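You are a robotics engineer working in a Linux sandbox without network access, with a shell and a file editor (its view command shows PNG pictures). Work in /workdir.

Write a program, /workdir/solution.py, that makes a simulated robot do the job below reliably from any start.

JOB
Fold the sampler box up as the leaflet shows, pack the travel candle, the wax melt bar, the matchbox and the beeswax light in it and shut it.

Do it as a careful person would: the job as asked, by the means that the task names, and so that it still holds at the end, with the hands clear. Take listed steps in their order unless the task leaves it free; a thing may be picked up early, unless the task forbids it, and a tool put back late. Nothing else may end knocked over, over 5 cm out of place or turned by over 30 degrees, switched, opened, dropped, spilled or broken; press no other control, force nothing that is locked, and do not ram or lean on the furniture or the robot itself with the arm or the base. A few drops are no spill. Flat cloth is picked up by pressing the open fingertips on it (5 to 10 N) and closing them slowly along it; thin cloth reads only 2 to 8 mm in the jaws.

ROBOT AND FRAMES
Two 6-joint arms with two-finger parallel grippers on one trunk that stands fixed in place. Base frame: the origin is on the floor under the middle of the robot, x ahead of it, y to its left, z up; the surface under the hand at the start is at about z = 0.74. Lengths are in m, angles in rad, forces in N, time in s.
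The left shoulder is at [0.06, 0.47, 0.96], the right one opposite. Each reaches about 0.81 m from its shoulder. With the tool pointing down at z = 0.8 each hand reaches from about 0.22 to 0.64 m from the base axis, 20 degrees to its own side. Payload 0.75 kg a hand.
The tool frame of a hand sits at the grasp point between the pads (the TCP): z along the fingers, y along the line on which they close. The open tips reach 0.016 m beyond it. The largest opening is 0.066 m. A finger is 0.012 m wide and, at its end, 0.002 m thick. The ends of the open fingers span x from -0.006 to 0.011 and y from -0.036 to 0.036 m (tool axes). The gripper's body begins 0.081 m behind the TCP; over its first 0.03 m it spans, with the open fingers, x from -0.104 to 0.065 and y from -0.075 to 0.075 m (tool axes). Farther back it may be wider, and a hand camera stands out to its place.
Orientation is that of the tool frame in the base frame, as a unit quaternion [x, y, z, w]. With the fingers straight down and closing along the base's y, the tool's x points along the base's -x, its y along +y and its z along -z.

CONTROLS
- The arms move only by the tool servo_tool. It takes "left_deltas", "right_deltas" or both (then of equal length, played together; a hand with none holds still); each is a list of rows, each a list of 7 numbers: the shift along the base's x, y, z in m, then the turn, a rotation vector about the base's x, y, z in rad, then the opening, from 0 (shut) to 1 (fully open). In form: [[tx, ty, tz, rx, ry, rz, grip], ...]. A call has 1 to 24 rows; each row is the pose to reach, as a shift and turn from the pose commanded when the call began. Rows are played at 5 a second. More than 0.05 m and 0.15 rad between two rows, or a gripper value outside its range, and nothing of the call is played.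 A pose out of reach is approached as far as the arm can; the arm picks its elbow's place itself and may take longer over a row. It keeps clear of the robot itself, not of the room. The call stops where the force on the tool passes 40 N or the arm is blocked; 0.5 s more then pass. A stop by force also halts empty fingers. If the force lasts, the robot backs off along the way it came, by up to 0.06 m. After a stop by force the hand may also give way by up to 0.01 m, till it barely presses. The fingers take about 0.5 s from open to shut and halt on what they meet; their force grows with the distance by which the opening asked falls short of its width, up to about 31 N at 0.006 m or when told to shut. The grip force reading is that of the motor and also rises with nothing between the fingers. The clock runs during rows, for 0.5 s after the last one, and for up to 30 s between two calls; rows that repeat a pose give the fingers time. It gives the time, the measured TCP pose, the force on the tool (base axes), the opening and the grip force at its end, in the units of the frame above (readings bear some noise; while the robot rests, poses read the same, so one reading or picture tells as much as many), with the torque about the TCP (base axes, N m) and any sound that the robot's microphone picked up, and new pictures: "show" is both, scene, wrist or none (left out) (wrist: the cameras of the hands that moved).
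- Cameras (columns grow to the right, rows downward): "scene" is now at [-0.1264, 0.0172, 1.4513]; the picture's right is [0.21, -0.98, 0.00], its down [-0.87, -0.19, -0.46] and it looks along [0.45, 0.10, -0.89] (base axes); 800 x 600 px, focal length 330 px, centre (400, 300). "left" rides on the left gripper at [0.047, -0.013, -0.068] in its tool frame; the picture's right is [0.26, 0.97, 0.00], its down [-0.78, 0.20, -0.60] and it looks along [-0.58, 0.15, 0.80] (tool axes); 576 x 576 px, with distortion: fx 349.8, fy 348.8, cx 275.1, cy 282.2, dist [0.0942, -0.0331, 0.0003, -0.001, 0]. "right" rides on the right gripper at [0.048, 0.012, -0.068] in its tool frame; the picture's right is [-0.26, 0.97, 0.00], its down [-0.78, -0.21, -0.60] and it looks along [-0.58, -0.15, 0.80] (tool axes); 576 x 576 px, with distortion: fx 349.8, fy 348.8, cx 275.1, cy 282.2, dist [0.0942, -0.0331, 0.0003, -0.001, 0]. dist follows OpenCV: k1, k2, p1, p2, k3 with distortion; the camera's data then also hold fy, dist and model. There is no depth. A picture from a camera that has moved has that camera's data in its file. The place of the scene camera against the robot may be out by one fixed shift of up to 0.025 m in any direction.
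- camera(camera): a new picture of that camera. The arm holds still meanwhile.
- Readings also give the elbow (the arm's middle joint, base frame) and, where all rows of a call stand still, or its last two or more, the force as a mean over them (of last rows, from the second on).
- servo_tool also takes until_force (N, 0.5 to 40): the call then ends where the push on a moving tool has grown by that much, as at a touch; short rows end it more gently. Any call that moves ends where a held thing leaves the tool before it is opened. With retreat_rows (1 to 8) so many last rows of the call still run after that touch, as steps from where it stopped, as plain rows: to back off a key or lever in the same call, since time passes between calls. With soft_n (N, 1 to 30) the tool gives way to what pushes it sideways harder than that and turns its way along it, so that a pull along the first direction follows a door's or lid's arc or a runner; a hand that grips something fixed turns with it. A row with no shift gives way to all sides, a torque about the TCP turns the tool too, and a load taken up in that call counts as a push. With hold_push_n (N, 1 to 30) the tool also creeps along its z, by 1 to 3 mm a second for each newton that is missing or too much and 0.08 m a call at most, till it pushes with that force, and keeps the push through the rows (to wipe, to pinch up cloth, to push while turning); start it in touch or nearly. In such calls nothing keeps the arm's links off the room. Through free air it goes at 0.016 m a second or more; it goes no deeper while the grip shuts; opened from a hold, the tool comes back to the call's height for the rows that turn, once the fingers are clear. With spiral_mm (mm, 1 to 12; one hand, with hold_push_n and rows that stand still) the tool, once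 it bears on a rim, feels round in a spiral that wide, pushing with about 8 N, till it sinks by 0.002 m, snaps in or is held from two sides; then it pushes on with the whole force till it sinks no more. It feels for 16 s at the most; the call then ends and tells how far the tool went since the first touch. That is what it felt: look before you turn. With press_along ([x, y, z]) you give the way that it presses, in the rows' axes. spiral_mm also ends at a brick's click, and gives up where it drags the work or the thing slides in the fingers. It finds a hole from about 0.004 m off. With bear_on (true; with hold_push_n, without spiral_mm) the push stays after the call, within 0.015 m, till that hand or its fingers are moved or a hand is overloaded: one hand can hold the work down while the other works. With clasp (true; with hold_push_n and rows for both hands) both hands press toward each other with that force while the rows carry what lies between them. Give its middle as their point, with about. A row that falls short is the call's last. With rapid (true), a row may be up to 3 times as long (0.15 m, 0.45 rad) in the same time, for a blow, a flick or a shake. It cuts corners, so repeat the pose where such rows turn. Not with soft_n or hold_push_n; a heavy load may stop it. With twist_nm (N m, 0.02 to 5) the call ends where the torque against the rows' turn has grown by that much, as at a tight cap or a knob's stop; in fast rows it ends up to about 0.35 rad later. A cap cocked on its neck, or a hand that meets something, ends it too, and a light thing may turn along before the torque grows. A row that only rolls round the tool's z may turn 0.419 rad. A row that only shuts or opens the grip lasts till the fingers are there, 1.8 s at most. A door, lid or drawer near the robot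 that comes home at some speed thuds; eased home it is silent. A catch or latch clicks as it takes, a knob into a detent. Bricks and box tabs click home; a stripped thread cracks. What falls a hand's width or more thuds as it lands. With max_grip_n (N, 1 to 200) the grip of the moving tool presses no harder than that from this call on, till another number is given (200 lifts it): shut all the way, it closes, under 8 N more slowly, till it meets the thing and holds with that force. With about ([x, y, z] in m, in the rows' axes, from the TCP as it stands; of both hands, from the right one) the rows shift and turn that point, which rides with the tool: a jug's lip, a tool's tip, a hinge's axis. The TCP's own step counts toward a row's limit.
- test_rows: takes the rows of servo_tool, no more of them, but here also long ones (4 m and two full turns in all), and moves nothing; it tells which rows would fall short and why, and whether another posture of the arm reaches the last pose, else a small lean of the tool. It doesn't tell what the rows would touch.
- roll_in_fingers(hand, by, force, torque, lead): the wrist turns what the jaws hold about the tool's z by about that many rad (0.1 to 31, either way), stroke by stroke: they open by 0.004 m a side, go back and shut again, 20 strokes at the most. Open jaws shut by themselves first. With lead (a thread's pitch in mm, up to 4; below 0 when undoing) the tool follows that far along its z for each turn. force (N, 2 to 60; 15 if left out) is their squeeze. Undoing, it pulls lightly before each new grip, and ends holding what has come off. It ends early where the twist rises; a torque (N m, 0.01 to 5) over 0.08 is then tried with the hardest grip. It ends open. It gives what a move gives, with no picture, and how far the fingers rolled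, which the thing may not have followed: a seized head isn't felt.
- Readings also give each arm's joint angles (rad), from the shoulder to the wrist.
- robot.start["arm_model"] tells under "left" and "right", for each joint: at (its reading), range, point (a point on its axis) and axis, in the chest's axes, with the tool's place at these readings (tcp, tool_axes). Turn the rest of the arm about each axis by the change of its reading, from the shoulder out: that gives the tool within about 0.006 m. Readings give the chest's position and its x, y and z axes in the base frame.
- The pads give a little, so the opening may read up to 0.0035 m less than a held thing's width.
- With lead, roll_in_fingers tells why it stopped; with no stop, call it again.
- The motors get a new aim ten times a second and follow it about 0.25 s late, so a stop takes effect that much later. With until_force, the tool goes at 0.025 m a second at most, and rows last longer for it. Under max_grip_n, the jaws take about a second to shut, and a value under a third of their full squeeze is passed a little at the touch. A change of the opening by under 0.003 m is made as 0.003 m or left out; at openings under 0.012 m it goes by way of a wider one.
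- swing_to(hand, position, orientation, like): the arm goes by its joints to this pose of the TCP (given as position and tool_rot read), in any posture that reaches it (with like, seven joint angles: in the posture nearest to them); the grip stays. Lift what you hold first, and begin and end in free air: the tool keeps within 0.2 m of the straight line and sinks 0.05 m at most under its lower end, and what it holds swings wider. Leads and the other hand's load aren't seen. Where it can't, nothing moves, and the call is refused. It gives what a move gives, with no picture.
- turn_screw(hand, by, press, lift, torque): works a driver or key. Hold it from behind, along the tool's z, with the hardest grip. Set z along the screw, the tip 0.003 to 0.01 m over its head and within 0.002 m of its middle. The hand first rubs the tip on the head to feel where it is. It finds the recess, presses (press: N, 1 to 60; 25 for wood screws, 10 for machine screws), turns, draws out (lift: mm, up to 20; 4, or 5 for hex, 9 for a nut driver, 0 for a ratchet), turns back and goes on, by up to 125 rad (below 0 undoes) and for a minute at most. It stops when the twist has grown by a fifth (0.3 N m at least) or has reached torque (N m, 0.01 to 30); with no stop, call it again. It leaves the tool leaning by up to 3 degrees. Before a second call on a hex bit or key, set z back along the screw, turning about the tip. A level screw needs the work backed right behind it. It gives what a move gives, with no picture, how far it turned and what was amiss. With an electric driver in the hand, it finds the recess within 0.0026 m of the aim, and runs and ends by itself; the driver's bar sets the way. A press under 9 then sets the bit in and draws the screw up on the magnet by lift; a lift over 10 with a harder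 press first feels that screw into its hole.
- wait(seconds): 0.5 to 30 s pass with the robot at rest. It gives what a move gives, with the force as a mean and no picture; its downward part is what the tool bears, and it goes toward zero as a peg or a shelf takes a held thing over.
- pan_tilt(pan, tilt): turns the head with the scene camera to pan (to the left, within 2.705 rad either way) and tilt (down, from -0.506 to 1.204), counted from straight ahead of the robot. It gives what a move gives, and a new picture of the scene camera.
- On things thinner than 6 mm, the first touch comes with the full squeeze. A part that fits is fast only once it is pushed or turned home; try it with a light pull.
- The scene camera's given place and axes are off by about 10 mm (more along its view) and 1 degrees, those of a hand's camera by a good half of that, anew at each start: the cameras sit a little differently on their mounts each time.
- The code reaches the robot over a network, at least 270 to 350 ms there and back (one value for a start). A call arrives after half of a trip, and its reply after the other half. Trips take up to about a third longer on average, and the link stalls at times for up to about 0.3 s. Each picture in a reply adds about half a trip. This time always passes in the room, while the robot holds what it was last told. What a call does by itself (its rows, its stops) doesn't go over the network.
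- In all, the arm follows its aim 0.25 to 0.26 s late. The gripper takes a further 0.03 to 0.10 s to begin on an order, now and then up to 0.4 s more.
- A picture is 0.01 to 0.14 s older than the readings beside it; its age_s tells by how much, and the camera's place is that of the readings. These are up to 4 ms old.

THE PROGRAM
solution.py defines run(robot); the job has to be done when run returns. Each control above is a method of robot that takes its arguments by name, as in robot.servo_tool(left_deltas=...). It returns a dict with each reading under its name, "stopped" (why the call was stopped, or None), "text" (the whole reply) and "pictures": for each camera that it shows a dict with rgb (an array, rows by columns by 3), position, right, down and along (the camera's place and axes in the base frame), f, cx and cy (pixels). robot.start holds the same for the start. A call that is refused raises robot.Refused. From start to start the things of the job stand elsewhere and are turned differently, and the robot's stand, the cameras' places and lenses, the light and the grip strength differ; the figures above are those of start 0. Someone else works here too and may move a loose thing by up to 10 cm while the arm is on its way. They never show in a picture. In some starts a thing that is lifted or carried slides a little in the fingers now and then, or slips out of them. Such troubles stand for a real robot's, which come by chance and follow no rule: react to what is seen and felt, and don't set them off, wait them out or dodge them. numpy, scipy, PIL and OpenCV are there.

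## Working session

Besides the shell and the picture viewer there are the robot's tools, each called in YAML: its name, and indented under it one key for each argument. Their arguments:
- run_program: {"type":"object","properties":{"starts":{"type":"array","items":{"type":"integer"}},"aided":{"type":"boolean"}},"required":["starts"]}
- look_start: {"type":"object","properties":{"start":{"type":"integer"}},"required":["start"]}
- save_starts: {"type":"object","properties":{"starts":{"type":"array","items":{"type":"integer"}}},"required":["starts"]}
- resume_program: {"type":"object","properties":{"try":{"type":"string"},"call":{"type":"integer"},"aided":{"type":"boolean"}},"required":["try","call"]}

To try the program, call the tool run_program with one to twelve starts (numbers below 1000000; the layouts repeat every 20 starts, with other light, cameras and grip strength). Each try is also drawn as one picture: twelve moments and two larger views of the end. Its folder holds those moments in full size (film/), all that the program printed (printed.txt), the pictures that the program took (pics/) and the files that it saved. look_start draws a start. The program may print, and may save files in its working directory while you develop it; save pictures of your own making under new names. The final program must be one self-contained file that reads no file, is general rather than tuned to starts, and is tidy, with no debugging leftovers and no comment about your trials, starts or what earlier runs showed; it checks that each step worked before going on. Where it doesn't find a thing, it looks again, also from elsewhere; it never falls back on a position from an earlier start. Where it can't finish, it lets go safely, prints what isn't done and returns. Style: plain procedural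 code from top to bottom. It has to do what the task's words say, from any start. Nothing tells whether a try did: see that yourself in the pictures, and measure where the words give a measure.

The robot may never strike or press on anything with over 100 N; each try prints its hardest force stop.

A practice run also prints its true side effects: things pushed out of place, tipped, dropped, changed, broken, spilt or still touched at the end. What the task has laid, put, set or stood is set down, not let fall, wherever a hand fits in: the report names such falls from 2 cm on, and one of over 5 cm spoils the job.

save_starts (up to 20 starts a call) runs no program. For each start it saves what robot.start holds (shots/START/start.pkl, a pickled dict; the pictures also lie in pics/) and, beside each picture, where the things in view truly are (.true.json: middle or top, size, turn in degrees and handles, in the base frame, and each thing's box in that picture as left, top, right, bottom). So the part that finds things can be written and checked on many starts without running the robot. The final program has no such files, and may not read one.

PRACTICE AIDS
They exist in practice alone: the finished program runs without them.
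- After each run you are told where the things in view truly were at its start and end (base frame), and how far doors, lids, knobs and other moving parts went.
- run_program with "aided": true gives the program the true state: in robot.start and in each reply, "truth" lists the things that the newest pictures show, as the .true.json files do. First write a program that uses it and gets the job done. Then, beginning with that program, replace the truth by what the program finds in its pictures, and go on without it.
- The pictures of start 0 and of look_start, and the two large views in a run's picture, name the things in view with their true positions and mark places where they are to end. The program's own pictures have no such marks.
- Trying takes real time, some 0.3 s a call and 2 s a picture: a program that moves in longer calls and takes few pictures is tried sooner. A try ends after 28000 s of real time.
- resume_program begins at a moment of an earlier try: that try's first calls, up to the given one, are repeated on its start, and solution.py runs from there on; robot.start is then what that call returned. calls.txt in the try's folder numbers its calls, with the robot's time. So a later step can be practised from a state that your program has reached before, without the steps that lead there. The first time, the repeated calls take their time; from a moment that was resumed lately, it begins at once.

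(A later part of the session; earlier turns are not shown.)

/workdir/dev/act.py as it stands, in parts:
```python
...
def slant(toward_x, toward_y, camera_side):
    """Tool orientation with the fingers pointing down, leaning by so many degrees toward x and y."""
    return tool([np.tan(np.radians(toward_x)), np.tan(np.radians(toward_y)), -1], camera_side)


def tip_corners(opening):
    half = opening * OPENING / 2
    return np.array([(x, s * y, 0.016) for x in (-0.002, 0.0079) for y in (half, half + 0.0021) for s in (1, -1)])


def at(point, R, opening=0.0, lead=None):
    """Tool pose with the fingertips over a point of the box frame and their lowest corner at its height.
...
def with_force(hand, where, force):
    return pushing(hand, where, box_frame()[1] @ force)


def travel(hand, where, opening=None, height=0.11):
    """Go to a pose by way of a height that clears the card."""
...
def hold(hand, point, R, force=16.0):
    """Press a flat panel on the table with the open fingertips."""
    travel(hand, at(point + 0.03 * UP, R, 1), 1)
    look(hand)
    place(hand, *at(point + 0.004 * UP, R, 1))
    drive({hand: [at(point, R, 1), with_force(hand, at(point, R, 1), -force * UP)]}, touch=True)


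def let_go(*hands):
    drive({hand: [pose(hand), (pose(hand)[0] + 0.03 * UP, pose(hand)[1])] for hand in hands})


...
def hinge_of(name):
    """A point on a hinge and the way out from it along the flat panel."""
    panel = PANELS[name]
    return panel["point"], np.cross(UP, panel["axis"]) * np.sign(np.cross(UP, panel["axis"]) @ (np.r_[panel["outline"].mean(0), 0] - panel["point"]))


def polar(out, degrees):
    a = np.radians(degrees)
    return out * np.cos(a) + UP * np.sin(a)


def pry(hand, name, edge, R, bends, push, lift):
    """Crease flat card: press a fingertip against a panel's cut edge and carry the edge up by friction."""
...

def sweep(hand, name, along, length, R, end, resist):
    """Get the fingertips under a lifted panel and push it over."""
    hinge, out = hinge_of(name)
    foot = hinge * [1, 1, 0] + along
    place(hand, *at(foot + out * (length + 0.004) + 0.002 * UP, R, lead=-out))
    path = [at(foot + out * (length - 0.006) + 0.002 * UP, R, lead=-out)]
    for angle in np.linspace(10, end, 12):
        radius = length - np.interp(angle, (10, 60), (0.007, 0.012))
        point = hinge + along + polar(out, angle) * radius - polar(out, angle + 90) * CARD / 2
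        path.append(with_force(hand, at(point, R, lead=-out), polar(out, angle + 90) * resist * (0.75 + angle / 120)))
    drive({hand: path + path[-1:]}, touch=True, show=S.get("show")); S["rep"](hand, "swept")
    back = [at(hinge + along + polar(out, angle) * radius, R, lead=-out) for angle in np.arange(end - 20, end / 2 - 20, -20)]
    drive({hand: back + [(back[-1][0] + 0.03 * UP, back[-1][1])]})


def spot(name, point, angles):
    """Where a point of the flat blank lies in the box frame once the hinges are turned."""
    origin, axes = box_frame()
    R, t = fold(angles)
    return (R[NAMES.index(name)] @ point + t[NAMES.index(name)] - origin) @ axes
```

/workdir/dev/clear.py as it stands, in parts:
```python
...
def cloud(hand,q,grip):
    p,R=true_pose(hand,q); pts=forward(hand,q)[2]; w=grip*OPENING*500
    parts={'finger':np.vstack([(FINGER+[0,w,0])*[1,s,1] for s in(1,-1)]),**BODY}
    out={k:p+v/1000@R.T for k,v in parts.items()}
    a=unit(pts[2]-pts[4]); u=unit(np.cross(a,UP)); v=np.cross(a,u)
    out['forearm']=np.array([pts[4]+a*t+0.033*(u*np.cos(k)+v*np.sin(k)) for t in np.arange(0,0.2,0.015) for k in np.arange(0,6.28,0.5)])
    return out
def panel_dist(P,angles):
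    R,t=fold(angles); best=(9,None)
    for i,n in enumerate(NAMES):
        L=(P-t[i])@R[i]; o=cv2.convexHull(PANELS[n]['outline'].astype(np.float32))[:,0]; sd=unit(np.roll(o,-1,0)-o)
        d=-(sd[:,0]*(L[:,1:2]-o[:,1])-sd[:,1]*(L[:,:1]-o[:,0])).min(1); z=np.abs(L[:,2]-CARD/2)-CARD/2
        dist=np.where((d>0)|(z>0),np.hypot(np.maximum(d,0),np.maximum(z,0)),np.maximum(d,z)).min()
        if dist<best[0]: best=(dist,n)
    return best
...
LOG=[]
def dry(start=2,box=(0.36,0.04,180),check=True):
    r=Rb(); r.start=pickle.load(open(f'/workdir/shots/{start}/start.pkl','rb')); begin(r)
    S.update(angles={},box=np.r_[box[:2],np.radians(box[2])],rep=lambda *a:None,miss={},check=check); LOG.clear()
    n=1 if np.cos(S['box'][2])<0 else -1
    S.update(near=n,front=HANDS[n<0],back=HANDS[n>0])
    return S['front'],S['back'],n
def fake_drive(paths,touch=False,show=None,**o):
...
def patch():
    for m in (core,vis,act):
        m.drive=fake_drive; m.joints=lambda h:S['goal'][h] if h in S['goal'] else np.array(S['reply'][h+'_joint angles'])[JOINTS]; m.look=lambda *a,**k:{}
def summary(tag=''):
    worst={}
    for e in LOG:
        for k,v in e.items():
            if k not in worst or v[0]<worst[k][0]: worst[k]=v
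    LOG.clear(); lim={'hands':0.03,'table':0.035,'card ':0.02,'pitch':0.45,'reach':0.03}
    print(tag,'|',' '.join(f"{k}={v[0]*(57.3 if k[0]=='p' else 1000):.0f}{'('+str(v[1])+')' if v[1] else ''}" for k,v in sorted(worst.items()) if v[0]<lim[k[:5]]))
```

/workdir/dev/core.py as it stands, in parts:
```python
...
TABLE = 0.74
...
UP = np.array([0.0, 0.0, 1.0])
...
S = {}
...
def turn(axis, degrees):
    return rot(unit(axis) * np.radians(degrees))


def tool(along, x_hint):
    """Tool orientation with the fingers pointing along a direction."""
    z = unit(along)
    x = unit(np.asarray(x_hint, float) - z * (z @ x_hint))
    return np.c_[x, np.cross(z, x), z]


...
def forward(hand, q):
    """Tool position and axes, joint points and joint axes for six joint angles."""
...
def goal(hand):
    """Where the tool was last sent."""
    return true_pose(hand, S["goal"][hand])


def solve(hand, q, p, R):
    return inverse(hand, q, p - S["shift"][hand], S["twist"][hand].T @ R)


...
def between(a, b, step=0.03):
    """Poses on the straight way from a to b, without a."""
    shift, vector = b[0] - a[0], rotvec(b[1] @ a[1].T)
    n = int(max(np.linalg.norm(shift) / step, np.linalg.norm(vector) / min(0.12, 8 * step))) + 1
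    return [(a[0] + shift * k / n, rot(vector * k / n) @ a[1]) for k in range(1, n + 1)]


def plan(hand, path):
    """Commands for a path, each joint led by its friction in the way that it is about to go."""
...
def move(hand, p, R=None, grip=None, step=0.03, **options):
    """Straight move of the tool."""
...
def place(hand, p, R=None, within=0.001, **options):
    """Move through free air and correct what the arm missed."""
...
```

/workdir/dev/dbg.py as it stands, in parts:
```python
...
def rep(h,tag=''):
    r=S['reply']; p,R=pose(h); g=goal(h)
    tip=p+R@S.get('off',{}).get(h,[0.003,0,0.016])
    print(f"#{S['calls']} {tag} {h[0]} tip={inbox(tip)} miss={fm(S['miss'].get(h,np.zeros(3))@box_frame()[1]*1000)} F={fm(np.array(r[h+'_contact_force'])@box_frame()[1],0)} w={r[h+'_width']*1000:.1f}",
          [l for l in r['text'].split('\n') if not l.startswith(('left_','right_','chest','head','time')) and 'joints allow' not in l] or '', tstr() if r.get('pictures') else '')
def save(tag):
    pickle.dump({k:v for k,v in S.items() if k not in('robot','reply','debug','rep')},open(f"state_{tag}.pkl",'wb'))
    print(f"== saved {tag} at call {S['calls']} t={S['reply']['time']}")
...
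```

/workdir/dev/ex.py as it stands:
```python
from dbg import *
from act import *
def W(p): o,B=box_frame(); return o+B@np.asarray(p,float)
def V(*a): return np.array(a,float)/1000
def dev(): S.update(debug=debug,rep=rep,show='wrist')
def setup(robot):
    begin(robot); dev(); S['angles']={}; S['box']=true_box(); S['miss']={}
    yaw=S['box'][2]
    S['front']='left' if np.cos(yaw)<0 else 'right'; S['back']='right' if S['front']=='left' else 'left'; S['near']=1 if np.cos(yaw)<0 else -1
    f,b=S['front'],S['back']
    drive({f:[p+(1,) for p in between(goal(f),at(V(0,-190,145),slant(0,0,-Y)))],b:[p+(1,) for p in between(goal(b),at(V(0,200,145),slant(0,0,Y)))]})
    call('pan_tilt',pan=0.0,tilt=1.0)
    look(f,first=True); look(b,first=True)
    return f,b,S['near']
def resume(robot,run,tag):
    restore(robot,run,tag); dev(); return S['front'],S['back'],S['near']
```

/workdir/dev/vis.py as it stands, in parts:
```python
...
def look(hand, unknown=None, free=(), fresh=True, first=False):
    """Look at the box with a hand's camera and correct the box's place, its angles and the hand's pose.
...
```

resume_program:
  try: "022_start2"
  call: 62
  aided: true

```text
start 2: the program crashed; ended at 110 s after 2 calls; force stops 0; side effects: none; picture: runs/023_start2/film.png
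truly, at the start (base frame, m): sampler box middle [0.409, 0.002, 0.741], turned -174.0 degrees; travel candle middle [0.472, -0.392, 0.75], turned -117.0 degrees; sampler box inside top [0.409, 0.0, 0.743], turned -174.0 degrees; wax melt bar middle [0.298, -0.356, 0.749], turned -61.0 degrees; matchbox middle [0.671, -0.171, 0.748], turned 128.0 degrees; beeswax light middle [0.515, 0.232, 0.749], turned 166.0 degrees; sampler box right side middle [0.299, -0.009, 0.741], turned to 0.0 degrees (shut 90.0, open 0.0); sampler box front wall middle [0.398, 0.108, 0.741], turned to -0.0 degrees (shut 90.0, open 0.0); sampler box right front ear middle [0.288, 0.098, 0.741], turned to -0.0 degrees (shut 90.0, open 0.0); sampler box right lid wing middle [0.33, -0.218, 0.741], turned to 0.0 degrees (shut 90.0, open 0.0); sampler box wall top middle [0.396, 0.135, 0.741], turned to -0.0 degrees (shut 90.0, open 0.0); sampler box lid middle [0.43, -0.204, 0.741], turned to 0.0 degrees (shut 90.0, open 0.0); sampler box inner wall middle [0.393, 0.163, 0.741], turned to 0.0 degrees (shut 90.0, open 0.0); sampler box right back ear middle [0.31, -0.114, 0.741], turned to 0.0 degrees (shut 90.0, open 0.0); sampler box back wall middle [0.42, -0.104, 0.741], turned to -0.0 degrees (shut 90.0, open 0.0); sampler box lid flap middle [0.44, -0.3, 0.741], turned to 0.0 degrees (shut 90.0, open 0.0)
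truly, at the end (base frame, m): sampler box middle [0.419, 0.078, 0.741], turned -179.0 degrees; travel candle middle [0.472, -0.392, 0.75], turned -117.0 degrees; sampler box inside top [0.419, 0.077, 0.743], turned -179.0 degrees; wax melt bar middle [0.298, -0.356, 0.749], turned -61.0 degrees; matchbox middle [0.671, -0.171, 0.748], turned 128.0 degrees; beeswax light middle [0.521, 0.24, 0.749], turned 158.0 degrees; sampler box lid flap middle [0.426, -0.22, 0.785], turned to 1.1 degrees (shut 90.0, open 0.0); sampler box inner wall middle [0.414, 0.24, 0.742], turned to -0.0 degrees (shut 90.0, open 0.0); sampler box wall top middle [0.415, 0.212, 0.742], turned to 0.0 degrees (shut 90.0, open 0.0); sampler box front wall middle [0.416, 0.185, 0.742], turned to 0.2 degrees (shut 90.0, open 0.0); sampler box lid middle [0.424, -0.127, 0.762], turned to 9.4 degrees (shut 90.0, open 0.0); sampler box right lid wing middle [0.323, -0.132, 0.763], turned to 0.2 degrees (shut 90.0, open 0.0); sampler box left lid wing middle [0.525, -0.127, 0.763], turned to 0.4 degrees (shut 90.0, open 0.0); sampler box right front ear middle [0.305, 0.183, 0.742], turned to 0.2 degrees (shut 90.0, open 0.0); sampler box left front ear middle [0.527, 0.189, 0.742], turned to 0.4 degrees (shut 90.0, open 0.0); sampler box back wall middle [0.421, -0.028, 0.743], turned to 3.9 degrees (shut 90.0, open 0.0)
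truly, parts that move: sampler box right side turns from 90 (shut) to 0 (open) degrees: 0 at the start, 0 to 0.2 on the way, 0.2 at the end; sampler box front wall turns from 90 (shut) to 0 (open) degrees: -0 at the start, -0 to 0.2 on the way, 0.2 at the end; sampler box right front ear turns from 90 (shut) to 0 (open) degrees: -0 at the start, -0 to 0.2 on the way, 0.2 at the end; sampler box right lid wing turns from 90 (shut) to 0 (open) degrees: 0 at the start, 0 to 0.3 on the way, 0.2 at the end; sampler box wall top turns from 90 (shut) to 0 (open) degrees: -0 at the start, -0 to -0 on the way, 0 at the end; sampler box lid turns from 90 (shut) to 0 (open) degrees: 0 at the start, 0 to 35.2 on the way, 9.4 at the end; sampler box inner wall turns from 90 (shut) to 0 (open) degrees: 0 at the start, 0 to 0 on the way, -0 at the end; sampler box right back ear turns from 90 (shut) to 0 (open) degrees: 0 at the start, 0 to 0.2 on the way, 0.2 at the end
Traceback (most recent call last):
  File "solution.py", line 10, in run
    hold(b,V(-42*s,0,2.8),slant(0,-28,Y),20); rep(b,'hold')
    ~~~~^^^^^^^^^^^^^^^^^^^^^^^^^^^^^^^^^^^^
  File "/workdir/dev/act.py", line 47, in hold
    travel(hand, at(point + 0.03 * UP, R, 1), 1)
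    ~~~~~~^^^^^^^^^^^^^^^^^^^^^^^^^^^^^^^^^^^^^^
  File "/workdir/dev/act.py", line 42, in travel
    drive({hand: path})
    ~~~~~^^^^^^^^^^^^^^
  File "/workdir/dev/core.py", line 186, in drive
    plans = {hand: plan(hand, path) for hand, path in paths.items()}
                   ~~~~^^^^^^^^^^^^
  File "/workdir/dev/core.py", line 167, in plan
    raise Failed(f"the {hand} hand cannot reach {np.round(point[0], 3)}")
core.Failed: the right hand cannot reach [0.458 0.074 0.85 ]
```

```bash
cd /workdir; cat > solution.py <<'EOF'
import sys; sys.path.insert(0,'/workdir/dev')
from ex import *
def run(robot):
    f,b,n=setup(robot); S['show']=None
    for s in (n,-n):
        name=('side',s)
        R=slant(-8*s,0 if s==n else 20,-Y)
        hold(b,V(-42*s,0,2.8),slant(0,-24,Y),20); rep(b,'hold')
        for k in range(2):
            travel(f,at(V(105*s,-90,75),R),1); look(f,{name:(0,40)})
            if S['angles'][name]>7: break
            pry(f,name,V(136*s,-10,0),R,{name:45},10,5)
        else: move(f,*at(V(105*s,-90,75),R),grip=1); look(f,{name:(0,40)})
        move(f,*at(V(0,-200,120),slant(0,5,-Y)))
        let_go(b)
    save('a')
EOF
```

```text
(no output)
```

run_program:
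  starts: [2]
  aided: true

```text
start 2: the program crashed; ended at 71 s after 43 calls; force stops 1, the hardest at 40 N; side effects: sampler is still touched; sampler right side is still touched; picture: runs/024_start2/film.png
truly, at the start (base frame, m): sampler box middle [0.409, 0.002, 0.741], turned -174.0 degrees; travel candle middle [0.472, -0.392, 0.75], turned -117.0 degrees; sampler box inside top [0.409, 0.0, 0.743], turned -174.0 degrees; wax melt bar middle [0.298, -0.356, 0.749], turned -61.0 degrees; matchbox middle [0.671, -0.171, 0.748], turned 128.0 degrees; beeswax light middle [0.515, 0.232, 0.749], turned 166.0 degrees; sampler box right side middle [0.299, -0.009, 0.741], turned to 0.0 degrees (shut 90.0, open 0.0); sampler box front wall middle [0.398, 0.108, 0.741], turned to -0.0 degrees (shut 90.0, open 0.0); sampler box right front ear middle [0.288, 0.098, 0.741], turned to -0.0 degrees (shut 90.0, open 0.0); sampler box right lid wing middle [0.33, -0.218, 0.741], turned to 0.0 degrees (shut 90.0, open 0.0); sampler box wall top middle [0.396, 0.135, 0.741], turned to -0.0 degrees (shut 90.0, open 0.0); sampler box lid middle [0.43, -0.204, 0.741], turned to 0.0 degrees (shut 90.0, open 0.0); sampler box inner wall middle [0.393, 0.163, 0.741], turned to 0.0 degrees (shut 90.0, open 0.0); sampler box right back ear middle [0.31, -0.114, 0.741], turned to 0.0 degrees (shut 90.0, open 0.0); sampler box back wall middle [0.42, -0.104, 0.741], turned to -0.0 degrees (shut 90.0, open 0.0); sampler box lid flap middle [0.44, -0.3, 0.741], turned to 0.0 degrees (shut 90.0, open 0.0)
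truly, at the end (base frame, m): sampler box middle [0.454, 0.0, 0.741], turned 176.0 degrees; travel candle middle [0.472, -0.392, 0.75], turned -117.0 degrees; sampler box inside top [0.454, -0.001, 0.743], turned 176.0 degrees; wax melt bar middle [0.298, -0.356, 0.749], turned -61.0 degrees; matchbox middle [0.671, -0.171, 0.748], turned 128.0 degrees; beeswax light middle [0.515, 0.232, 0.749], turned 166.0 degrees; sampler box right side middle [0.343, 0.009, 0.741], turned to -0.1 degrees (shut 90.0, open 0.0); sampler box front wall middle [0.462, 0.106, 0.742], turned to 0.0 degrees (shut 90.0, open 0.0); sampler box right back ear middle [0.335, -0.097, 0.742], turned to 0.2 degrees (shut 90.0, open 0.0); sampler box wall top middle [0.464, 0.134, 0.742], turned to 0.0 degrees (shut 90.0, open 0.0); sampler box inner wall middle [0.466, 0.162, 0.742], turned to 0.0 degrees (shut 90.0, open 0.0); sampler box left front ear middle [0.573, 0.099, 0.742], turned to 0.2 degrees (shut 90.0, open 0.0); sampler box right front ear middle [0.351, 0.116, 0.742], turned to 0.3 degrees (shut 90.0, open 0.0); sampler box back wall middle [0.446, -0.106, 0.741], turned to 0.1 degrees (shut 90.0, open 0.0); sampler box left side middle [0.565, -0.008, 0.742], turned to 0.2 degrees (shut 90.0, open 0.0); sampler box right lid wing middle [0.338, -0.202, 0.742], turned to 0.0 degrees (shut 90.0, open 0.0)
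truly, parts that move: sampler box right side turns from 90 (shut) to 0 (open) degrees: 0 at the start, -0.1 to 1.4 on the way, -0.1 at the end; sampler box front wall turns from 90 (shut) to 0 (open) degrees: -0 at the start, -0 to 0.2 on the way, 0 at the end; sampler box right front ear turns from 90 (shut) to 0 (open) degrees: -0 at the start, -0 to 0.3 on the way, 0.3 at the end; sampler box right lid wing turns from 90 (shut) to 0 (open) degrees: 0 at the start, 0 to 0 on the way, 0 at the end; sampler box wall top turns from 90 (shut) to 0 (open) degrees: -0 at the start, -0 to -0 on the way, 0 at the end; sampler box lid turns from 90 (shut) to 0 (open) degrees: 0 at the start, 0 to 0 on the way, -0 at the end; sampler box inner wall turns from 90 (shut) to 0 (open) degrees: 0 at the start, 0 to 0 on the way, 0 at the end; sampler box right back ear turns from 90 (shut) to 0 (open) degrees: 0 at the start, 0 to 0.2 on the way, 0.2 at the end
#3 look l 0.99 rot=(-0.4 -0.9 1.4) d=(-0.8 -1.8 0.1)  TRUE  box=(409 2 0) -174
#4 look r 1.00 rot=(0.8 0.6 -1.4) d=(-0.8 -1.2 1.0)  TRUE  box=(409 2 0) -174
#6 look r 0.99 rot=(-0.1 0.3 0.1) d=(0.8 -0.9 0.3)  TRUE  box=(409 2 0) -174
#10 hold r tip=(-41.1 0.9 5.3) miss=(-12.2 -23.9 47.0) F=(-4 -8 31) w=65.6  
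#12 look l 0.99 rot=(-0.4 0.3 -0.2) d=(-2.1 0.2 -0.2) side+=1[52, 52] TRUE  box=(409 2 0) -174
stopped: stopped in row 6 (right hand): the force on the tool passed its limit at 40 N (the readings are from after the stop); the commanded pose is now the measured one
#18 in l tip=(97.0 -15.4 6.8) miss=(-0.4 -1.2 -1.7) F=(-1 -3 3) w=65.6 ['stops so far: 1, the hardest at 40 N', 'stopped in row 6 (right hand): the force on the tool passed its limit at 40 N (the readings are from after the stop); the commanded pose is now the measured one'] 
#19 pried l tip=(39.9 -35.7 38.3) miss=(3.2 0.1 -3.3) F=(1 -2 -3) w=66.0 ['stops so far: 1, the hardest at 40 N'] 
#22 look l 0.29 rot=(-0.1 1.3 2.1) d=(-14.7 -3.0 3.3) side+=44[10, 52] TRUE  box=(452 1 1) 176
#28 in l tip=(75.9 -21.8 7.9) miss=(20.4 11.8 4.8) F=(13 -5 10) w=66.0 ['stops so far: 1, the hardest at 40 N'] 
#29 pried l tip=(37.5 -33.4 45.6) miss=(1.0 2.2 4.0) F=(1 -2 -2) w=66.0 ['stops so far: 1, the hardest at 40 N'] 
#32 look l 0.25 rot=(-0.1 1.0 2.5) d=(-17.2 -2.0 3.1) side+=44[8, 52] TRUE  box=(454 1 1) 176
#36 look r 0.27 rot=(-0.0 -0.3 6.2) d=(-2.3 -7.3 -1.0)  TRUE  box=(454 1 1) 176
#41 hold r tip=(42.3 0.5 5.8) miss=(-12.8 -21.7 38.9) F=(-5 -9 31) w=66.0 ['stops so far: 1, the hardest at 40 N'] 
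#43 look l 0.34 rot=(0.3 0.5 5.0) d=(-26.5 -3.0 -8.9) side-=24[11, 44] TRUE  box=(454 0 0) 176
Traceback (most recent call last):
  File "solution.py", line 11, in run
    if S['angles'][name]>7: break
       ~~~~~~~~~~~^^^^^^
KeyError: ('side', -1)
```

```bash
cd /workdir; cat > solution.py <<'EOF'
import sys; sys.path.insert(0,'/workdir/dev')
from ex import *
def run(robot):
    f,b,n=setup(robot); S['show']=None; save('a')
    def rep2(h,t): rep(h,t); rep(b,'  holder')
    S['rep']=rep2
    for s in (n,-n):
        name=('side',s)
        R=slant(-8*s,0 if s==n else 20,-Y)
        hold(b,V(-42*s,0,2.8),slant(0,-24,Y),14); rep(b,'hold')
        for k in range(2):
            travel(f,at(V(105*s,-90,75),R),1); look(f,{name:(0,40)})
            if S['angles'][name]>7: break
            pry(f,name,V(136*s,-10,0),R,{name:45},6.5,5)
        else: move(f,*at(V(105*s,-90,75),R),grip=1); look(f,{name:(0,40)})
        move(f,*at(V(0,-200,120),slant(0,5,-Y)))
        let_go(b)
    save('b')
EOF
sed -i "s/'joints allow' not in l\]/'joints allow' not in l and not l.startswith('stop')]/" dev/dbg.py
```

```text
(no output)
```

run_program:
  starts: [2]
  aided: true

```text
start 2: the program crashed; ended at 51 s after 31 calls; force stops 0; side effects: sampler is still touched; picture: runs/025_start2/film.png
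truly, at the start (base frame, m): sampler box middle [0.409, 0.002, 0.741], turned -174.0 degrees; travel candle middle [0.472, -0.392, 0.75], turned -117.0 degrees; sampler box inside top [0.409, 0.0, 0.743], turned -174.0 degrees; wax melt bar middle [0.298, -0.356, 0.749], turned -61.0 degrees; matchbox middle [0.671, -0.171, 0.748], turned 128.0 degrees; beeswax light middle [0.515, 0.232, 0.749], turned 166.0 degrees; sampler box right side middle [0.299, -0.009, 0.741], turned to 0.0 degrees (shut 90.0, open 0.0); sampler box front wall middle [0.398, 0.108, 0.741], turned to -0.0 degrees (shut 90.0, open 0.0); sampler box right front ear middle [0.288, 0.098, 0.741], turned to -0.0 degrees (shut 90.0, open 0.0); sampler box right lid wing middle [0.33, -0.218, 0.741], turned to 0.0 degrees (shut 90.0, open 0.0); sampler box wall top middle [0.396, 0.135, 0.741], turned to -0.0 degrees (shut 90.0, open 0.0); sampler box lid middle [0.43, -0.204, 0.741], turned to 0.0 degrees (shut 90.0, open 0.0); sampler box inner wall middle [0.393, 0.163, 0.741], turned to 0.0 degrees (shut 90.0, open 0.0); sampler box right back ear middle [0.31, -0.114, 0.741], turned to 0.0 degrees (shut 90.0, open 0.0); sampler box back wall middle [0.42, -0.104, 0.741], turned to -0.0 degrees (shut 90.0, open 0.0); sampler box lid flap middle [0.44, -0.3, 0.741], turned to 0.0 degrees (shut 90.0, open 0.0)
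truly, at the end (base frame, m): sampler box middle [0.416, -0.004, 0.741], turned -176.0 degrees; travel candle middle [0.472, -0.392, 0.75], turned -117.0 degrees; sampler box inside top [0.416, -0.006, 0.743], turned -176.0 degrees; wax melt bar middle [0.298, -0.356, 0.749], turned -61.0 degrees; matchbox middle [0.671, -0.171, 0.748], turned 128.0 degrees; beeswax light middle [0.515, 0.232, 0.749], turned 166.0 degrees; sampler box right side middle [0.307, -0.012, 0.753], turned to 27.8 degrees (shut 90.0, open 0.0); sampler box left front ear middle [0.519, 0.11, 0.742], turned to 0.4 degrees (shut 90.0, open 0.0); sampler box front wall middle [0.408, 0.102, 0.742], turned to 0.4 degrees (shut 90.0, open 0.0); sampler box back wall middle [0.423, -0.111, 0.741], turned to 0.1 degrees (shut 90.0, open 0.0); sampler box right front ear middle [0.3, 0.095, 0.753], turned to 0.3 degrees (shut 90.0, open 0.0); sampler box right back ear middle [0.315, -0.117, 0.753], turned to 0.1 degrees (shut 90.0, open 0.0); sampler box left side middle [0.526, 0.003, 0.742], turned to 0.3 degrees (shut 90.0, open 0.0); sampler box wall top middle [0.406, 0.129, 0.742], turned to -0.0 degrees (shut 90.0, open 0.0); sampler box inner wall middle [0.405, 0.157, 0.742], turned to -0.0 degrees (shut 90.0, open 0.0); sampler box left back ear middle [0.533, -0.102, 0.742], turned to 0.1 degrees (shut 90.0, open 0.0)
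truly, parts that move: sampler box right side turns from 90 (shut) to 0 (open) degrees: 0 at the start, 0 to 27.8 on the way, 27.8 at the end; sampler box front wall turns from 90 (shut) to 0 (open) degrees: -0 at the start, -0 to 0.4 on the way, 0.4 at the end; sampler box right front ear turns from 90 (shut) to 0 (open) degrees: -0 at the start, -0 to 0.3 on the way, 0.3 at the end; sampler box right lid wing turns from 90 (shut) to 0 (open) degrees: 0 at the start, 0 to 0 on the way, 0 at the end; sampler box wall top turns from 90 (shut) to 0 (open) degrees: -0 at the start, -0 to -0 on the way, -0 at the end; sampler box lid turns from 90 (shut) to 0 (open) degrees: 0 at the start, 0 to 0 on the way, 0 at the end; sampler box inner wall turns from 90 (shut) to 0 (open) degrees: 0 at the start, 0 to 0 on the way, -0 at the end; sampler box right back ear turns from 90 (shut) to 0 (open) degrees: 0 at the start, 0 to 0.1 on the way, 0.1 at the end
#3 look l 1.00 rot=(-0.4 -0.9 1.4) d=(-0.8 -1.7 0.0)  TRUE  box=(409 2 0) -174
#4 look r 0.99 rot=(0.7 0.5 -1.4) d=(-0.8 -1.3 1.0)  TRUE  box=(409 2 0) -174
== saved a at call 4 t=5.3
#6 look r 0.99 rot=(-0.1 0.3 0.0) d=(0.8 -1.0 0.4)  TRUE  box=(409 2 0) -174
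#8 hold r tip=(-43.5 -1.8 5.7) miss=(-10.2 -18.7 33.8) F=(-13 -14 21) w=65.6  
#10 look l 0.99 rot=(-0.4 0.3 -0.1) d=(-1.9 0.5 -0.1) side+=1[52, 52] TRUE  box=(409 1 0) -174
#16 in l tip=(101.7 -15.6 6.5) miss=(29.0 12.6 5.8) F=(20 -11 11) w=66.0  
#16   holder r tip=(-41.3 -0.3 5.5) miss=(0.0 0.0 0.0) F=(-7 -8 23) w=65.3  
#17 pried l tip=(50.4 -23.5 55.7) miss=(3.2 5.6 11.9) F=(2 -6 -1) w=66.0  
#17   holder r tip=(-45.9 5.3 5.9) miss=(0.0 0.0 0.0) F=(-9 -4 25) w=64.9  
#20 look l 0.91 rot=(-0.0 -0.0 1.8) d=(-9.4 0.8 -0.3) side+=27[52, 52] TRUE side+=28 box=(416 -4 0) -176
#24 look r 0.89 rot=(0.2 0.3 -0.3) d=(2.7 -3.5 -0.4)  TRUE side+=28 box=(416 -4 0) -176
#29 hold r tip=(42.2 -0.1 5.8) miss=(-8.6 -15.6 27.9) F=(-5 -10 23) w=66.0  
#31 look l 1.00 rot=(0.8 0.1 0.7) d=(-1.8 7.8 -0.1) side-=1[52, 52] TRUE side+=28 box=(416 -4 0) -176
Traceback (most recent call last):
  File "solution.py", line 14, in run
    pry(f,name,V(136*s,-10,0),R,{name:45},6.5,5)
    ~~~^^^^^^^^^^^^^^^^^^^^^^^^^^^^^^^^^^^^^^^^^
  File "/workdir/dev/act.py", line 92, in pry
    travel(hand, tip(edge + 0.008 * out + 0.02 * UP), 1, 0.06)
    ~~~~~~^^^^^^^^^^^^^^^^^^^^^^^^^^^^^^^^^^^^^^^^^^^^^^^^^^^^
  File "/workdir/dev/act.py", line 42, in travel
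    drive({hand: path})
    ~~~~~^^^^^^^^^^^^^^
  File "/workdir/dev/core.py", line 186, in drive
    plans = {hand: plan(hand, path) for hand, path in paths.items()}
                   ~~~~^^^^^^^^^^^^
  File "/workdir/dev/core.py", line 167, in plan
    raise Failed(f"the {hand} hand cannot reach {np.round(point[0], 3)}")
core.Failed: the left hand cannot reach [0.523 0.034 0.806]
```

```bash
cd /workdir; python3 - <<'EOF'
s=open('dev/act.py').read()
a=s.index('def sweep(');b=s.index('def spot(')
new='''def sweep(hand, name, edge, R, end, resist):
    """Get a fingertip under the edge of a lifted panel and push the panel over."""
    out, start = hinge_of(name)[1], S["angles"][name]
    lean = np.degrees(np.arctan2(-R[:, 2] @ out, -R[2, 2]))

    def tip(angle, gap=0.0):
        corner = spot(name, edge, {**S["angles"], name: angle})
        point = corner + 0.009 * polar(out, 180 + min(angle + 90 * (angle < 90 - lean), 90 - lean) if angle < 90 - lean else 180 + angle)
        return at(np.r_[(point + gap * out)[:2], max(point[2], 0.002)], R, 1, out)

    travel(hand, tip(start, 0.012), 1, 0.08)
    place(hand, *tip(start, 0.005), within=0.002)
    path = [tip(start)]
    for angle in np.linspace(start + 4, end, 13):
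        force = resist * min(1.0, (angle - start) / 20) * (0.75 + angle / 120) * polar(out, angle + 90)
        path.append(with_force(hand, tip(angle), force - np.interp(angle, (50, 85), (4, 0)) * polar(out, angle)))
    drive({hand: path + path[-1:]}, touch=True, show=S.get("show")); S["rep"](hand, "swept")
    back = [tip(angle) for angle in np.linspace(end - 15, 0.6 * end - 25, 4)]
    drive({hand: back + [(back[-1][0] + 0.03 * UP, back[-1][1])]})


'''
new=new.replace("polar(out, 180 + min(angle + 90 * (angle < 90 - lean), 90 - lean) if angle < 90 - lean else 180 + angle)","polar(out, 180 + max(angle, 90 - lean))")
open('dev/act.py','w').write(s[:a]+new+s[b:])
EOF
cat > dev/t14.py <<'EOF'
import sys; sys.path.insert(0,'/workdir/dev')
import clear; from clear import *
clear.patch(); from act import *; import act
drive=fake_drive
def V(*a): return np.array(a,float)/1000
for box in ((0.405,0.0,180),(0.416,-0.004,184)):
  for s in (1,-1):
    f,b,n=dry(2,box)
    drive({f:between(goal(f),at(V(0,-190,145),slant(0,0,-Y))),b:between(goal(b),at(V(0,200,145),slant(0,0,Y)))}); LOG.clear()
    name=('side',s); R=slant(-8*s,15 if s==n else 26,-Y); y=-20 if s==n else -45
    try:
        hold(b,V(-42*s,y+40,2.8),slant(0,-24,Y),14); summary('hold')
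        S['goal'][b]=solve(b,S['goal'][b],*at(V(-42*s,y+40,2.8),slant(0,-24,Y),1))[0]
        act.with_force=lambda h,w,F:w
        travel(f,at(V(105*s,-90,75),R),1); summary('look')
        pry(f,name,V(136*s,y,0),R,{name:55},6.5,5); summary('pry')
        S['angles'][name]=20
        sweep(f,name,V(136*s,y,0),R,142,5); summary('sweep')
    except Failed as e: print(s,e)
EOF
python3 dev/t14.py
```

```text
hold | hands=30(d405/d405)
look | 
pry | 
sweep | hands=2(rail/d405)
hold | hands=10(d405/d405)
look | 
pry | reach l=19
sweep | hands=1(rail/d405) reach l=18
hold | hands=30(d405/d405)
look | 
pry | 
sweep | hands=2(rail/d405)
hold | hands=10(d405/d405)
look | 
pry | reach l=21
sweep | hands=1(rail/d405) reach l=20
```

```bash
cd /workdir; python3 - <<'EOF'
s=open('dev/act.py').read()
s=s.replace('''def tip_corners(''','''def lean(heading, degrees):
    """Tool orientation with both fingertips level, leaning toward a heading (degrees from x) and the camera on the other side."""
    way = np.array([np.cos(np.radians(heading)), np.sin(np.radians(heading)), 0])
    return tool(polar(way, degrees - 90), -way)


def tip_corners(''',1)
s=s.replace("    lean = np.degrees(np.arctan2(-R[:, 2] @ out, -R[2, 2]))","    ramp = 90 - np.degrees(np.arctan2(-R[:, 2] @ out, -R[2, 2]))").replace("max(angle, 90 - lean)","max(angle, ramp)")
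open('dev/act.py','w').write(s)
EOF
cat > dev/t14.py <<'EOF'
import sys; sys.path.insert(0,'/workdir/dev')
import clear; from clear import *
clear.patch(); from act import *; import act
drive=fake_drive
def V(*a): return np.array(a,float)/1000
act.with_force=lambda h,w,F:w
def trial(box,s,y,ty,hx,hy,head,tilt):
    f,b,n=dry(2,box); w,h=(b,f) if s==n else (f,b); own=1 if w==b else -1
    S['check']=False
    drive({f:between(goal(f),at(V(0,-190,145),slant(0,0,-Y))),b:between(goal(b),at(V(0,200,145),slant(0,0,Y)))}); LOG.clear()
    name=('side',s); R=slant(-8*s,-ty*own,Y*own)
    try:
        hold(h,V(hx,hy,2.8),lean(head,tilt),14); S['check']=True
        travel(w,at(V(105*s,y+70*own,75),R),1)
        pry(w,name,V(136*s,y,0),R,{name:55},6.5,5); summary(f'{s,y,ty,hx,hy,head,tilt} pry')
        S['angles'][name]=20
        sweep(w,name,V(136*s,y,0),R,142,5); summary('    sweep')
    except Failed as e: print(s,e)
box=(0.405,0.09,180)
for a in ((30,15,-42,-10,115,22),(30,15,-42,-10,125,22),(30,20,-42,0,125,22),(40,15,-45,-10,110,22)): trial(box,1,*a)
for a in ((-10,20,42,30,-80,26),(-10,20,45,35,-70,28),(-20,20,45,35,-75,28),(-10,15,45,45,-75,28)): trial(box,-1,*a)
EOF
python3 dev/t14.py
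```

```text
(1, 30, 15, -42, -10, 115, 22) pry | hands=7(rail/finger)
    sweep | hands=1(d405/rail)
(1, 30, 15, -42, -10, 125, 22) pry | hands=2(rail/finger)
    sweep | hands=1(rail/finger)
(1, 30, 20, -42, 0, 125, 22) pry | hands=1(rail/finger)
    sweep | hands=1(rail/finger)
(1, 40, 15, -45, -10, 110, 22) pry | hands=21(rail/finger)
    sweep | hands=3(d405/rail)
(-1, -10, 20, 42, 30, -80, 26) pry | 
    sweep | hands=1(rail/d405)
(-1, -10, 20, 45, 35, -70, 28) pry | hands=29(finger/rail)
    sweep | hands=4(rail/d405)
(-1, -20, 20, 45, 35, -75, 28) pry | 
    sweep | hands=9(rail/d405)
(-1, -10, 15, 45, 45, -75, 28) pry | reach l=26
    sweep | hands=2(rail/d405) reach l=24
```

```bash
cd /workdir; cat >> dev/clear.py <<'EOF'
def V(*a): return np.array(a,float)/1000
def home(f,b):
    c=S['check']; S['check']=False
    fake_drive({f:between(goal(f),at(V(0,-190,145),slant(0,0,-Y))),b:between(goal(b),at(V(0,200,145),slant(0,0,Y)))}); LOG.clear(); S['check']=c
def record(hand,fn):
    """Joint states that a function takes a hand through."""
    out=[]; old=act.drive
    def d(paths,**o):
        for h,p in paths.items():
            for st in plan(h,p):
                S['command'][h],S['goal'][h],S['side'][h],S['grip'][h]=st
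                if h==hand: out.append((st[1],st[3]))
        return True
    for m in (core,vis,act): m.drive=d
    try: fn()
    finally:
        for m in (core,vis,act): m.drive=old
    return out
def margins(hand,states):
    r=min(0.608-np.linalg.norm(forward(hand,q)[2][4]-forward(hand,q)[2][1]) for q,g in states)
    low=[cloud(hand,q,g) for q,g in states[::2]]
    return f"reach={r*1000:.0f} pitch={min(abs(q[4]) for q,g in states)*57.3:.0f} railx={min(c['rail'][:,0].min() for c in low)*1000:.0f} wristx={min(forward(hand,q)[2][4][0] for q,g in states)*1000:.0f} table={min(np.vstack([v for k,v in c.items() if k!='finger'])[:,2].min() for c in low)*1000-740:.0f}"
def tree_of(hand,states): return cKDTree(np.vstack([np.vstack(list(cloud(hand,q,g).values()))[::2] for q,g in states[::2]+states[-1:]]))
def best_holder(hand,tree,xs,ys,heads,tilts,angles_list=(),top=3,cost=lambda *a:0,opening=1,z=2.8):
    out=[]; q0=S['goal'][hand]
    for x in xs:
        for y in ys:
            for hd in heads:
                for t in tilts:
                    where=at(V(x,y,z),lean(hd,t),opening); q,short=solve(hand,q0,*where); q,short=solve(hand,q,*where)
                    if short>0.001: continue
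                    pts=forward(hand,q)[2]; reach=0.608-np.linalg.norm(pts[4]-pts[1])
                    if reach<0.018 or abs(q[4])<0.3: continue
                    P=np.vstack(list(cloud(hand,q,opening).values()))[::2]; d=min(0.04,tree.query(P,distance_upper_bound=0.04)[0].min())
                    out.append([d*1000-cost(x,y,hd,t),d*1000,reach*1000,abs(q[4])*57.3,x,y,hd,t,P])
    out.sort(key=lambda r:-r[0]); k=0
    for r in out[:40]:
        P=r[-1]; P=P[P[:,2]>TABLE+0.012]; c=min([panel_dist(P,a)[0] for a in angles_list]+[0.04])
        if c<0.006: continue
        print('    holder',r[4:8],f'clear={r[1]:.0f} reach={r[2]:.0f} pitch={r[3]:.0f} card={c*1000:.0f}'); k+=1
        if k==top: break
EOF
sed -i 's/^def sweep(hand, name, edge, R, end, resist):/def sweep(hand, name, edge, R, end, resist, opening=1):/; s/max(point\[2\], 0.002)\], R, 1, out)/max(point[2], 0.002)], R, opening, out)/; s/travel(hand, tip(start, 0.012), 1, 0.08)/travel(hand, tip(start, 0.012), opening, 0.08)/' dev/act.py
cat > dev/t14.py <<'EOF'
import sys; sys.path.insert(0,'/workdir/dev')
import clear; from clear import *
clear.patch(); from act import *; import act
act.with_force=lambda h,w,F:w
def trial(box,s,y,ty,ln,roll,op):
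    f,b,n=dry(2,box); w,h=(b,f) if s==n else (f,b); own=1 if w==b else -1; home(f,b)
    name=('side',s); R0=slant(-8*s,-ty*own,Y*own); R=slant(-ln*s,-ty*own,turn(UP,roll*s*own)@Y*own)
    record(w,lambda:travel(w,at(V(105*s,y+70*own,75),R0),1))
    def go():
        pry(w,name,V(136*s,y,0),R0,{name:55},6.5,5); S['angles'][name]=20; sweep(w,name,V(136*s,y,0),R,142,5,op)
    try: st=record(w,go)
    except Failed as e: print(e); return
    print((s,y,ty,ln,roll,op),margins(w,st))
    best_holder(h,tree_of(w,st),[-20*s,-35*s,-45*s],[y-own*d for d in (30,50)],[-90*-own+d for d in(-20,-10,0,10,20)],(20,28),[{name:140}],2,lambda x,yy,hd,t:abs(yy-y)*0.2)
box=(0.405,0.09,180)
for a in ((30,20,8,0,1),(30,20,8,30,1),(30,20,15,0,0)): trial(box,1,*a)
for a in ((-15,22,8,0,1),(-15,22,0,30,1),(-15,25,8,0,0)): trial(box,-1,*a)
EOF
time python3 dev/t14.py
```

```text
(1, 30, 20, 8, 0, 1) reach=57 pitch=34 railx=202 wristx=267 table=68
    holder [-45, -20, 80, 28] clear=9 reach=123 pitch=45 card=10
    holder [-45, -20, 70, 28] clear=9 reach=106 pitch=52 card=10
(1, 30, 20, 8, 30, 1) reach=53 pitch=34 railx=197 wristx=263 table=68
    holder [-45, 0, 70, 28] clear=2 reach=95 pitch=53 card=10
    holder [-45, 0, 80, 28] clear=2 reach=112 pitch=46 card=10
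(1, 30, 20, 15, 0, 0) reach=85 pitch=30 railx=157 wristx=210 table=68
    holder [-45, -20, 100, 28] clear=40 reach=151 pitch=31 card=10
    holder [-45, 0, 90, 28] clear=32 reach=127 pitch=39 card=10
(-1, -15, 22, 8, 0, 1) reach=42 pitch=52 railx=362 wristx=454 table=65
    holder [45, 35, -110, 28] clear=12 reach=100 pitch=27 card=10
    holder [45, 35, -100, 28] clear=12 reach=95 pitch=31 card=10
(-1, -15, 22, 0, 30, 1) reach=43 pitch=42 railx=351 wristx=430 table=65
    holder [45, 15, -110, 28] clear=1 reach=83 pitch=30 card=10
    holder [35, 15, -90, 28] clear=1 reach=64 pitch=40 card=10
(-1, -15, 25, 8, 0, 0) reach=20 pitch=54 railx=394 wristx=486 table=61
    holder [45, 35, -70, 28] clear=38 reach=62 pitch=50 card=10
    holder [45, 35, -80, 28] clear=31 reach=75 pitch=43 card=10
real	0m3.633s
user	0m3.415s
sys	0m0.127s
```

```bash
cd /workdir; python3 - <<'EOF'
s=open('dev/act.py').read()
s=s.replace("def sweep(hand, name, edge, R, end, resist, opening=1):","def sweep(hand, name, edge, R, end, resist):").replace("max(point[2], 0.002)], R, opening, out)","max(point[2], 0.002)], R, 0, -out)").replace("tip(start, 0.012), opening, 0.08","tip(start, 0.012), 0, 0.08")
s=s.replace("ramp = 90 - np","ramp = 111.5 - np")
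s=s.replace("np.interp(angle, (50, 85), (4, 0))","np.interp(angle, (60, 100), (4, 0))")
open('dev/act.py','w').write(s)
EOF
cat > solution.py <<'EOF'
import sys; sys.path.insert(0,'/workdir/dev')
from ex import *
def run(robot):
    f,b,n=resume(robot,'019','a'); S['show']=None
    let_go(b); move(b,*at(V(0,220,120),slant(0,-10,Y)))
    for s in (n,-n):
        name=('side',s)
        w,h=(b,f) if s==n else (f,b); own=1 if w==b else -1
        y=25 if s==n else -20; ty=18 if s==n else 25
        R=slant(-8*s,-ty*own,Y*own); R2=slant(-3*s,-ty*own,Y*own)
        hold(h,V(-42*s,y-own*35,2.8),lean(90,24) if s==n else lean(-80,28),14); rep(h,'hold')
        def rep2(hh,t): rep(hh,t); rep(h,'  holder')
        S['rep']=rep2
        view=lambda: at(V(105*s,y+own*75,80),R,1)
        for k in range(3):
            travel(w,view(),1); look(w,{name:(0,50)})
            if S['angles'][name]>15: break
            pry(w,name,V(136*s,y,0),R,{name:50},6.5,5)
        sweep(w,name,V(136*s,y,0),R2,142,5)
        travel(w,view(),1); look(w,{name:(30,100)})
        move(w,*at(V(0,own*220,130),slant(0,-10*own,Y*own)))
        let_go(h); travel(h,at(V(0,-own*220,130),slant(0,10*own,-Y*own)))
        save('ab'[s!=n])
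EOF
```

```text
(no output)
```

resume_program:
  try: "019_start2"
  call: 29
  aided: true

```text
start 2: the program crashed; ended at 136 s after 52 calls; force stops 0; side effects: sampler is still touched; picture: runs/026_start2/film.png
truly, at the start (base frame, m): sampler box middle [0.409, 0.002, 0.741], turned -174.0 degrees; travel candle middle [0.472, -0.392, 0.75], turned -117.0 degrees; sampler box inside top [0.409, 0.0, 0.743], turned -174.0 degrees; wax melt bar middle [0.298, -0.356, 0.749], turned -61.0 degrees; matchbox middle [0.671, -0.171, 0.748], turned 128.0 degrees; beeswax light middle [0.515, 0.232, 0.749], turned 166.0 degrees; sampler box right side middle [0.299, -0.009, 0.741], turned to 0.0 degrees (shut 90.0, open 0.0); sampler box front wall middle [0.398, 0.108, 0.741], turned to -0.0 degrees (shut 90.0, open 0.0); sampler box right front ear middle [0.288, 0.098, 0.741], turned to -0.0 degrees (shut 90.0, open 0.0); sampler box right lid wing middle [0.33, -0.218, 0.741], turned to 0.0 degrees (shut 90.0, open 0.0); sampler box wall top middle [0.396, 0.135, 0.741], turned to -0.0 degrees (shut 90.0, open 0.0); sampler box lid middle [0.43, -0.204, 0.741], turned to 0.0 degrees (shut 90.0, open 0.0); sampler box inner wall middle [0.393, 0.163, 0.741], turned to 0.0 degrees (shut 90.0, open 0.0); sampler box right back ear middle [0.31, -0.114, 0.741], turned to 0.0 degrees (shut 90.0, open 0.0); sampler box back wall middle [0.42, -0.104, 0.741], turned to -0.0 degrees (shut 90.0, open 0.0); sampler box lid flap middle [0.44, -0.3, 0.741], turned to 0.0 degrees (shut 90.0, open 0.0)
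truly, at the end (base frame, m): sampler box middle [0.443, 0.089, 0.741], turned -166.0 degrees; travel candle middle [0.472, -0.392, 0.75], turned -117.0 degrees; sampler box inside top [0.443, 0.087, 0.743], turned -166.0 degrees; wax melt bar middle [0.298, -0.356, 0.749], turned -61.0 degrees; matchbox middle [0.671, -0.171, 0.748], turned 128.0 degrees; beeswax light middle [0.514, 0.27, 0.749], turned 164.0 degrees; sampler box right side middle [0.354, 0.066, 0.766], turned to 77.1 degrees (shut 90.0, open 0.0); sampler box back wall middle [0.469, -0.014, 0.741], turned to 0.1 degrees (shut 90.0, open 0.0); sampler box right back ear middle [0.372, -0.038, 0.763], turned to -18.0 degrees (shut 90.0, open 0.0); sampler box front wall middle [0.416, 0.191, 0.742], turned to 0.2 degrees (shut 90.0, open 0.0); sampler box right front ear middle [0.319, 0.166, 0.763], turned to -18.0 degrees (shut 90.0, open 0.0); sampler box wall top middle [0.409, 0.218, 0.742], turned to -0.0 degrees (shut 90.0, open 0.0); sampler box left side middle [0.551, 0.116, 0.742], turned to 0.4 degrees (shut 90.0, open 0.0); sampler box inner wall middle [0.403, 0.245, 0.742], turned to -0.0 degrees (shut 90.0, open 0.0); sampler box left back ear middle [0.577, 0.014, 0.742], turned to 0.3 degrees (shut 90.0, open 0.0); sampler box left front ear middle [0.524, 0.22, 0.742], turned to 0.8 degrees (shut 90.0, open 0.0)
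truly, parts that move: sampler box right side turns from 90 (shut) to 0 (open) degrees: 0 at the start, 0 to 147.8 on the way, 77.1 at the end; sampler box front wall turns from 90 (shut) to 0 (open) degrees: -0 at the start, -0 to 0.7 on the way, 0.2 at the end; sampler box right front ear turns from 90 (shut) to 0 (open) degrees: -0 at the start, -28.3 to 0.2 on the way, -18 at the end; sampler box right lid wing turns from 90 (shut) to 0 (open) degrees: 0 at the start, 0 to 0.2 on the way, 0.2 at the end; sampler box wall top turns from 90 (shut) to 0 (open) degrees: -0 at the start, -0 to -0 on the way, -0 at the end; sampler box lid turns from 90 (shut) to 0 (open) degrees: 0 at the start, -0.2 to 0 on the way, -0 at the end; sampler box inner wall turns from 90 (shut) to 0 (open) degrees: 0 at the start, 0 to 0 on the way, -0 at the end; sampler box right back ear turns from 90 (shut) to 0 (open) degrees: 0 at the start, -28.2 to 0.1 on the way, -18 at the end
7.8 7.8) F=(21 12 21) w=66.0  
#46   holder l tip=(-41.7 -10.5 4.4) miss=(0.0 0.0 0.0) F=(-3 6 22) w=65.6  
#47 pried r tip=(49.9 39.6 39.5) miss=(0.1 0.3 -6.0) F=(5 7 1) w=66.0  
#47   holder l tip=(-49.3 -17.7 4.9) miss=(0.0 0.0 0.0) F=(-7 3 24) w=64.9  
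#50 look r 0.86 rot=(-0.3 0.2 -5.5) d=(-21.5 4.6 1.1) side+=4[49, 52] TRUE  box=(432 81 0) -173
#54 in r tip=(103.2 20.7 8.7) miss=(23.6 -17.8 8.4) F=(9 -8 1) w=66.0  
#54   holder l tip=(-38.8 -7.7 4.7) miss=(0.0 0.0 0.0) F=(-6 3 21) w=64.6  
#55 pried r tip=(52.8 40.9 46.2) miss=(-0.5 -0.5 0.3) F=(5 7 2) w=66.0  
#55   holder l tip=(-42.0 -10.2 5.0) miss=(0.0 0.0 0.0) F=(-7 1 23) w=64.9  
#58 look r 0.95 rot=(-0.0 -0.0 -3.5) d=(-12.5 3.3 -0.0) side+=-0[52, 52] TRUE  box=(437 83 0) -169
#64 in r tip=(102.5 24.0 8.9) miss=(20.8 -15.0 8.3) F=(18 4 -1) w=66.0  
#64   holder l tip=(-37.0 -6.2 4.9) miss=(0.0 0.0 0.0) F=(-9 1 22) w=64.3  
#65 pried r tip=(86.6 27.1 36.1) miss=(29.8 -14.9 -9.9) F=(24 9 7) w=66.0  
#65   holder l tip=(-41.2 -9.1 5.1) miss=(0.0 0.0 0.0) F=(-9 -1 21) w=63.9  
#69 swept r tip=(42.7 36.8 28.6) miss=(3.6 -8.3 13.7) F=(18 12 16) w=0.0  
#69   holder l tip=(-40.7 -9.2 5.0) miss=(0.0 0.0 0.0) F=(-8 0 25) w=64.3  
#72 look r 0.50 rot=(0.1 0.9 0.3) d=(2.6 -2.4 0.8) side+=57[10, 52] TRUE side+=77 fear+=-18 bear+=-18 box=(442 88 0) -165
== saved a at call 75 t=126.4
#77 look r 0.71 rot=(-0.9 -0.3 -3.3) d=(-3.1 -6.4 5.9)  TRUE side+=77 fear+=-18 bear+=-18 box=(442 87 0) -165
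Traceback (most recent call last):
  File "solution.py", line 11, in run
    hold(h,V(-42*s,y-own*35,2.8),lean(90,24) if s==n else lean(-80,28),14); rep(h,'hold')
    ~~~~^^^^^^^^^^^^^^^^^^^^^^^^^^^^^^^^^^^^^^^^^^^^^^^^^^^^^^^^^^^^^^^^^^
  File "/workdir/dev/act.py", line 56, in hold
    drive({hand: [at(point, R, 1), with_force(hand, at(point, R, 1), -force * UP)]}, touch=True)
    ~~~~~^^^^^^^^^^^^^^^^^^^^^^^^^^^^^^^^^^^^^^^^^^^^^^^^^^^^^^^^^^^^^^^^^^^^^^^^^^^^^^^^^^^^^^^
  File "/workdir/dev/core.py", line 186, in drive
    plans = {hand: plan(hand, path) for hand, path in paths.items()}
                   ~~~~^^^^^^^^^^^^
  File "/workdir/dev/core.py", line 167, in plan
    raise Failed(f"the {hand} hand cannot reach {np.round(point[0], 3)}")
core.Failed: the right hand cannot reach [0.4   0.067 0.761]
```

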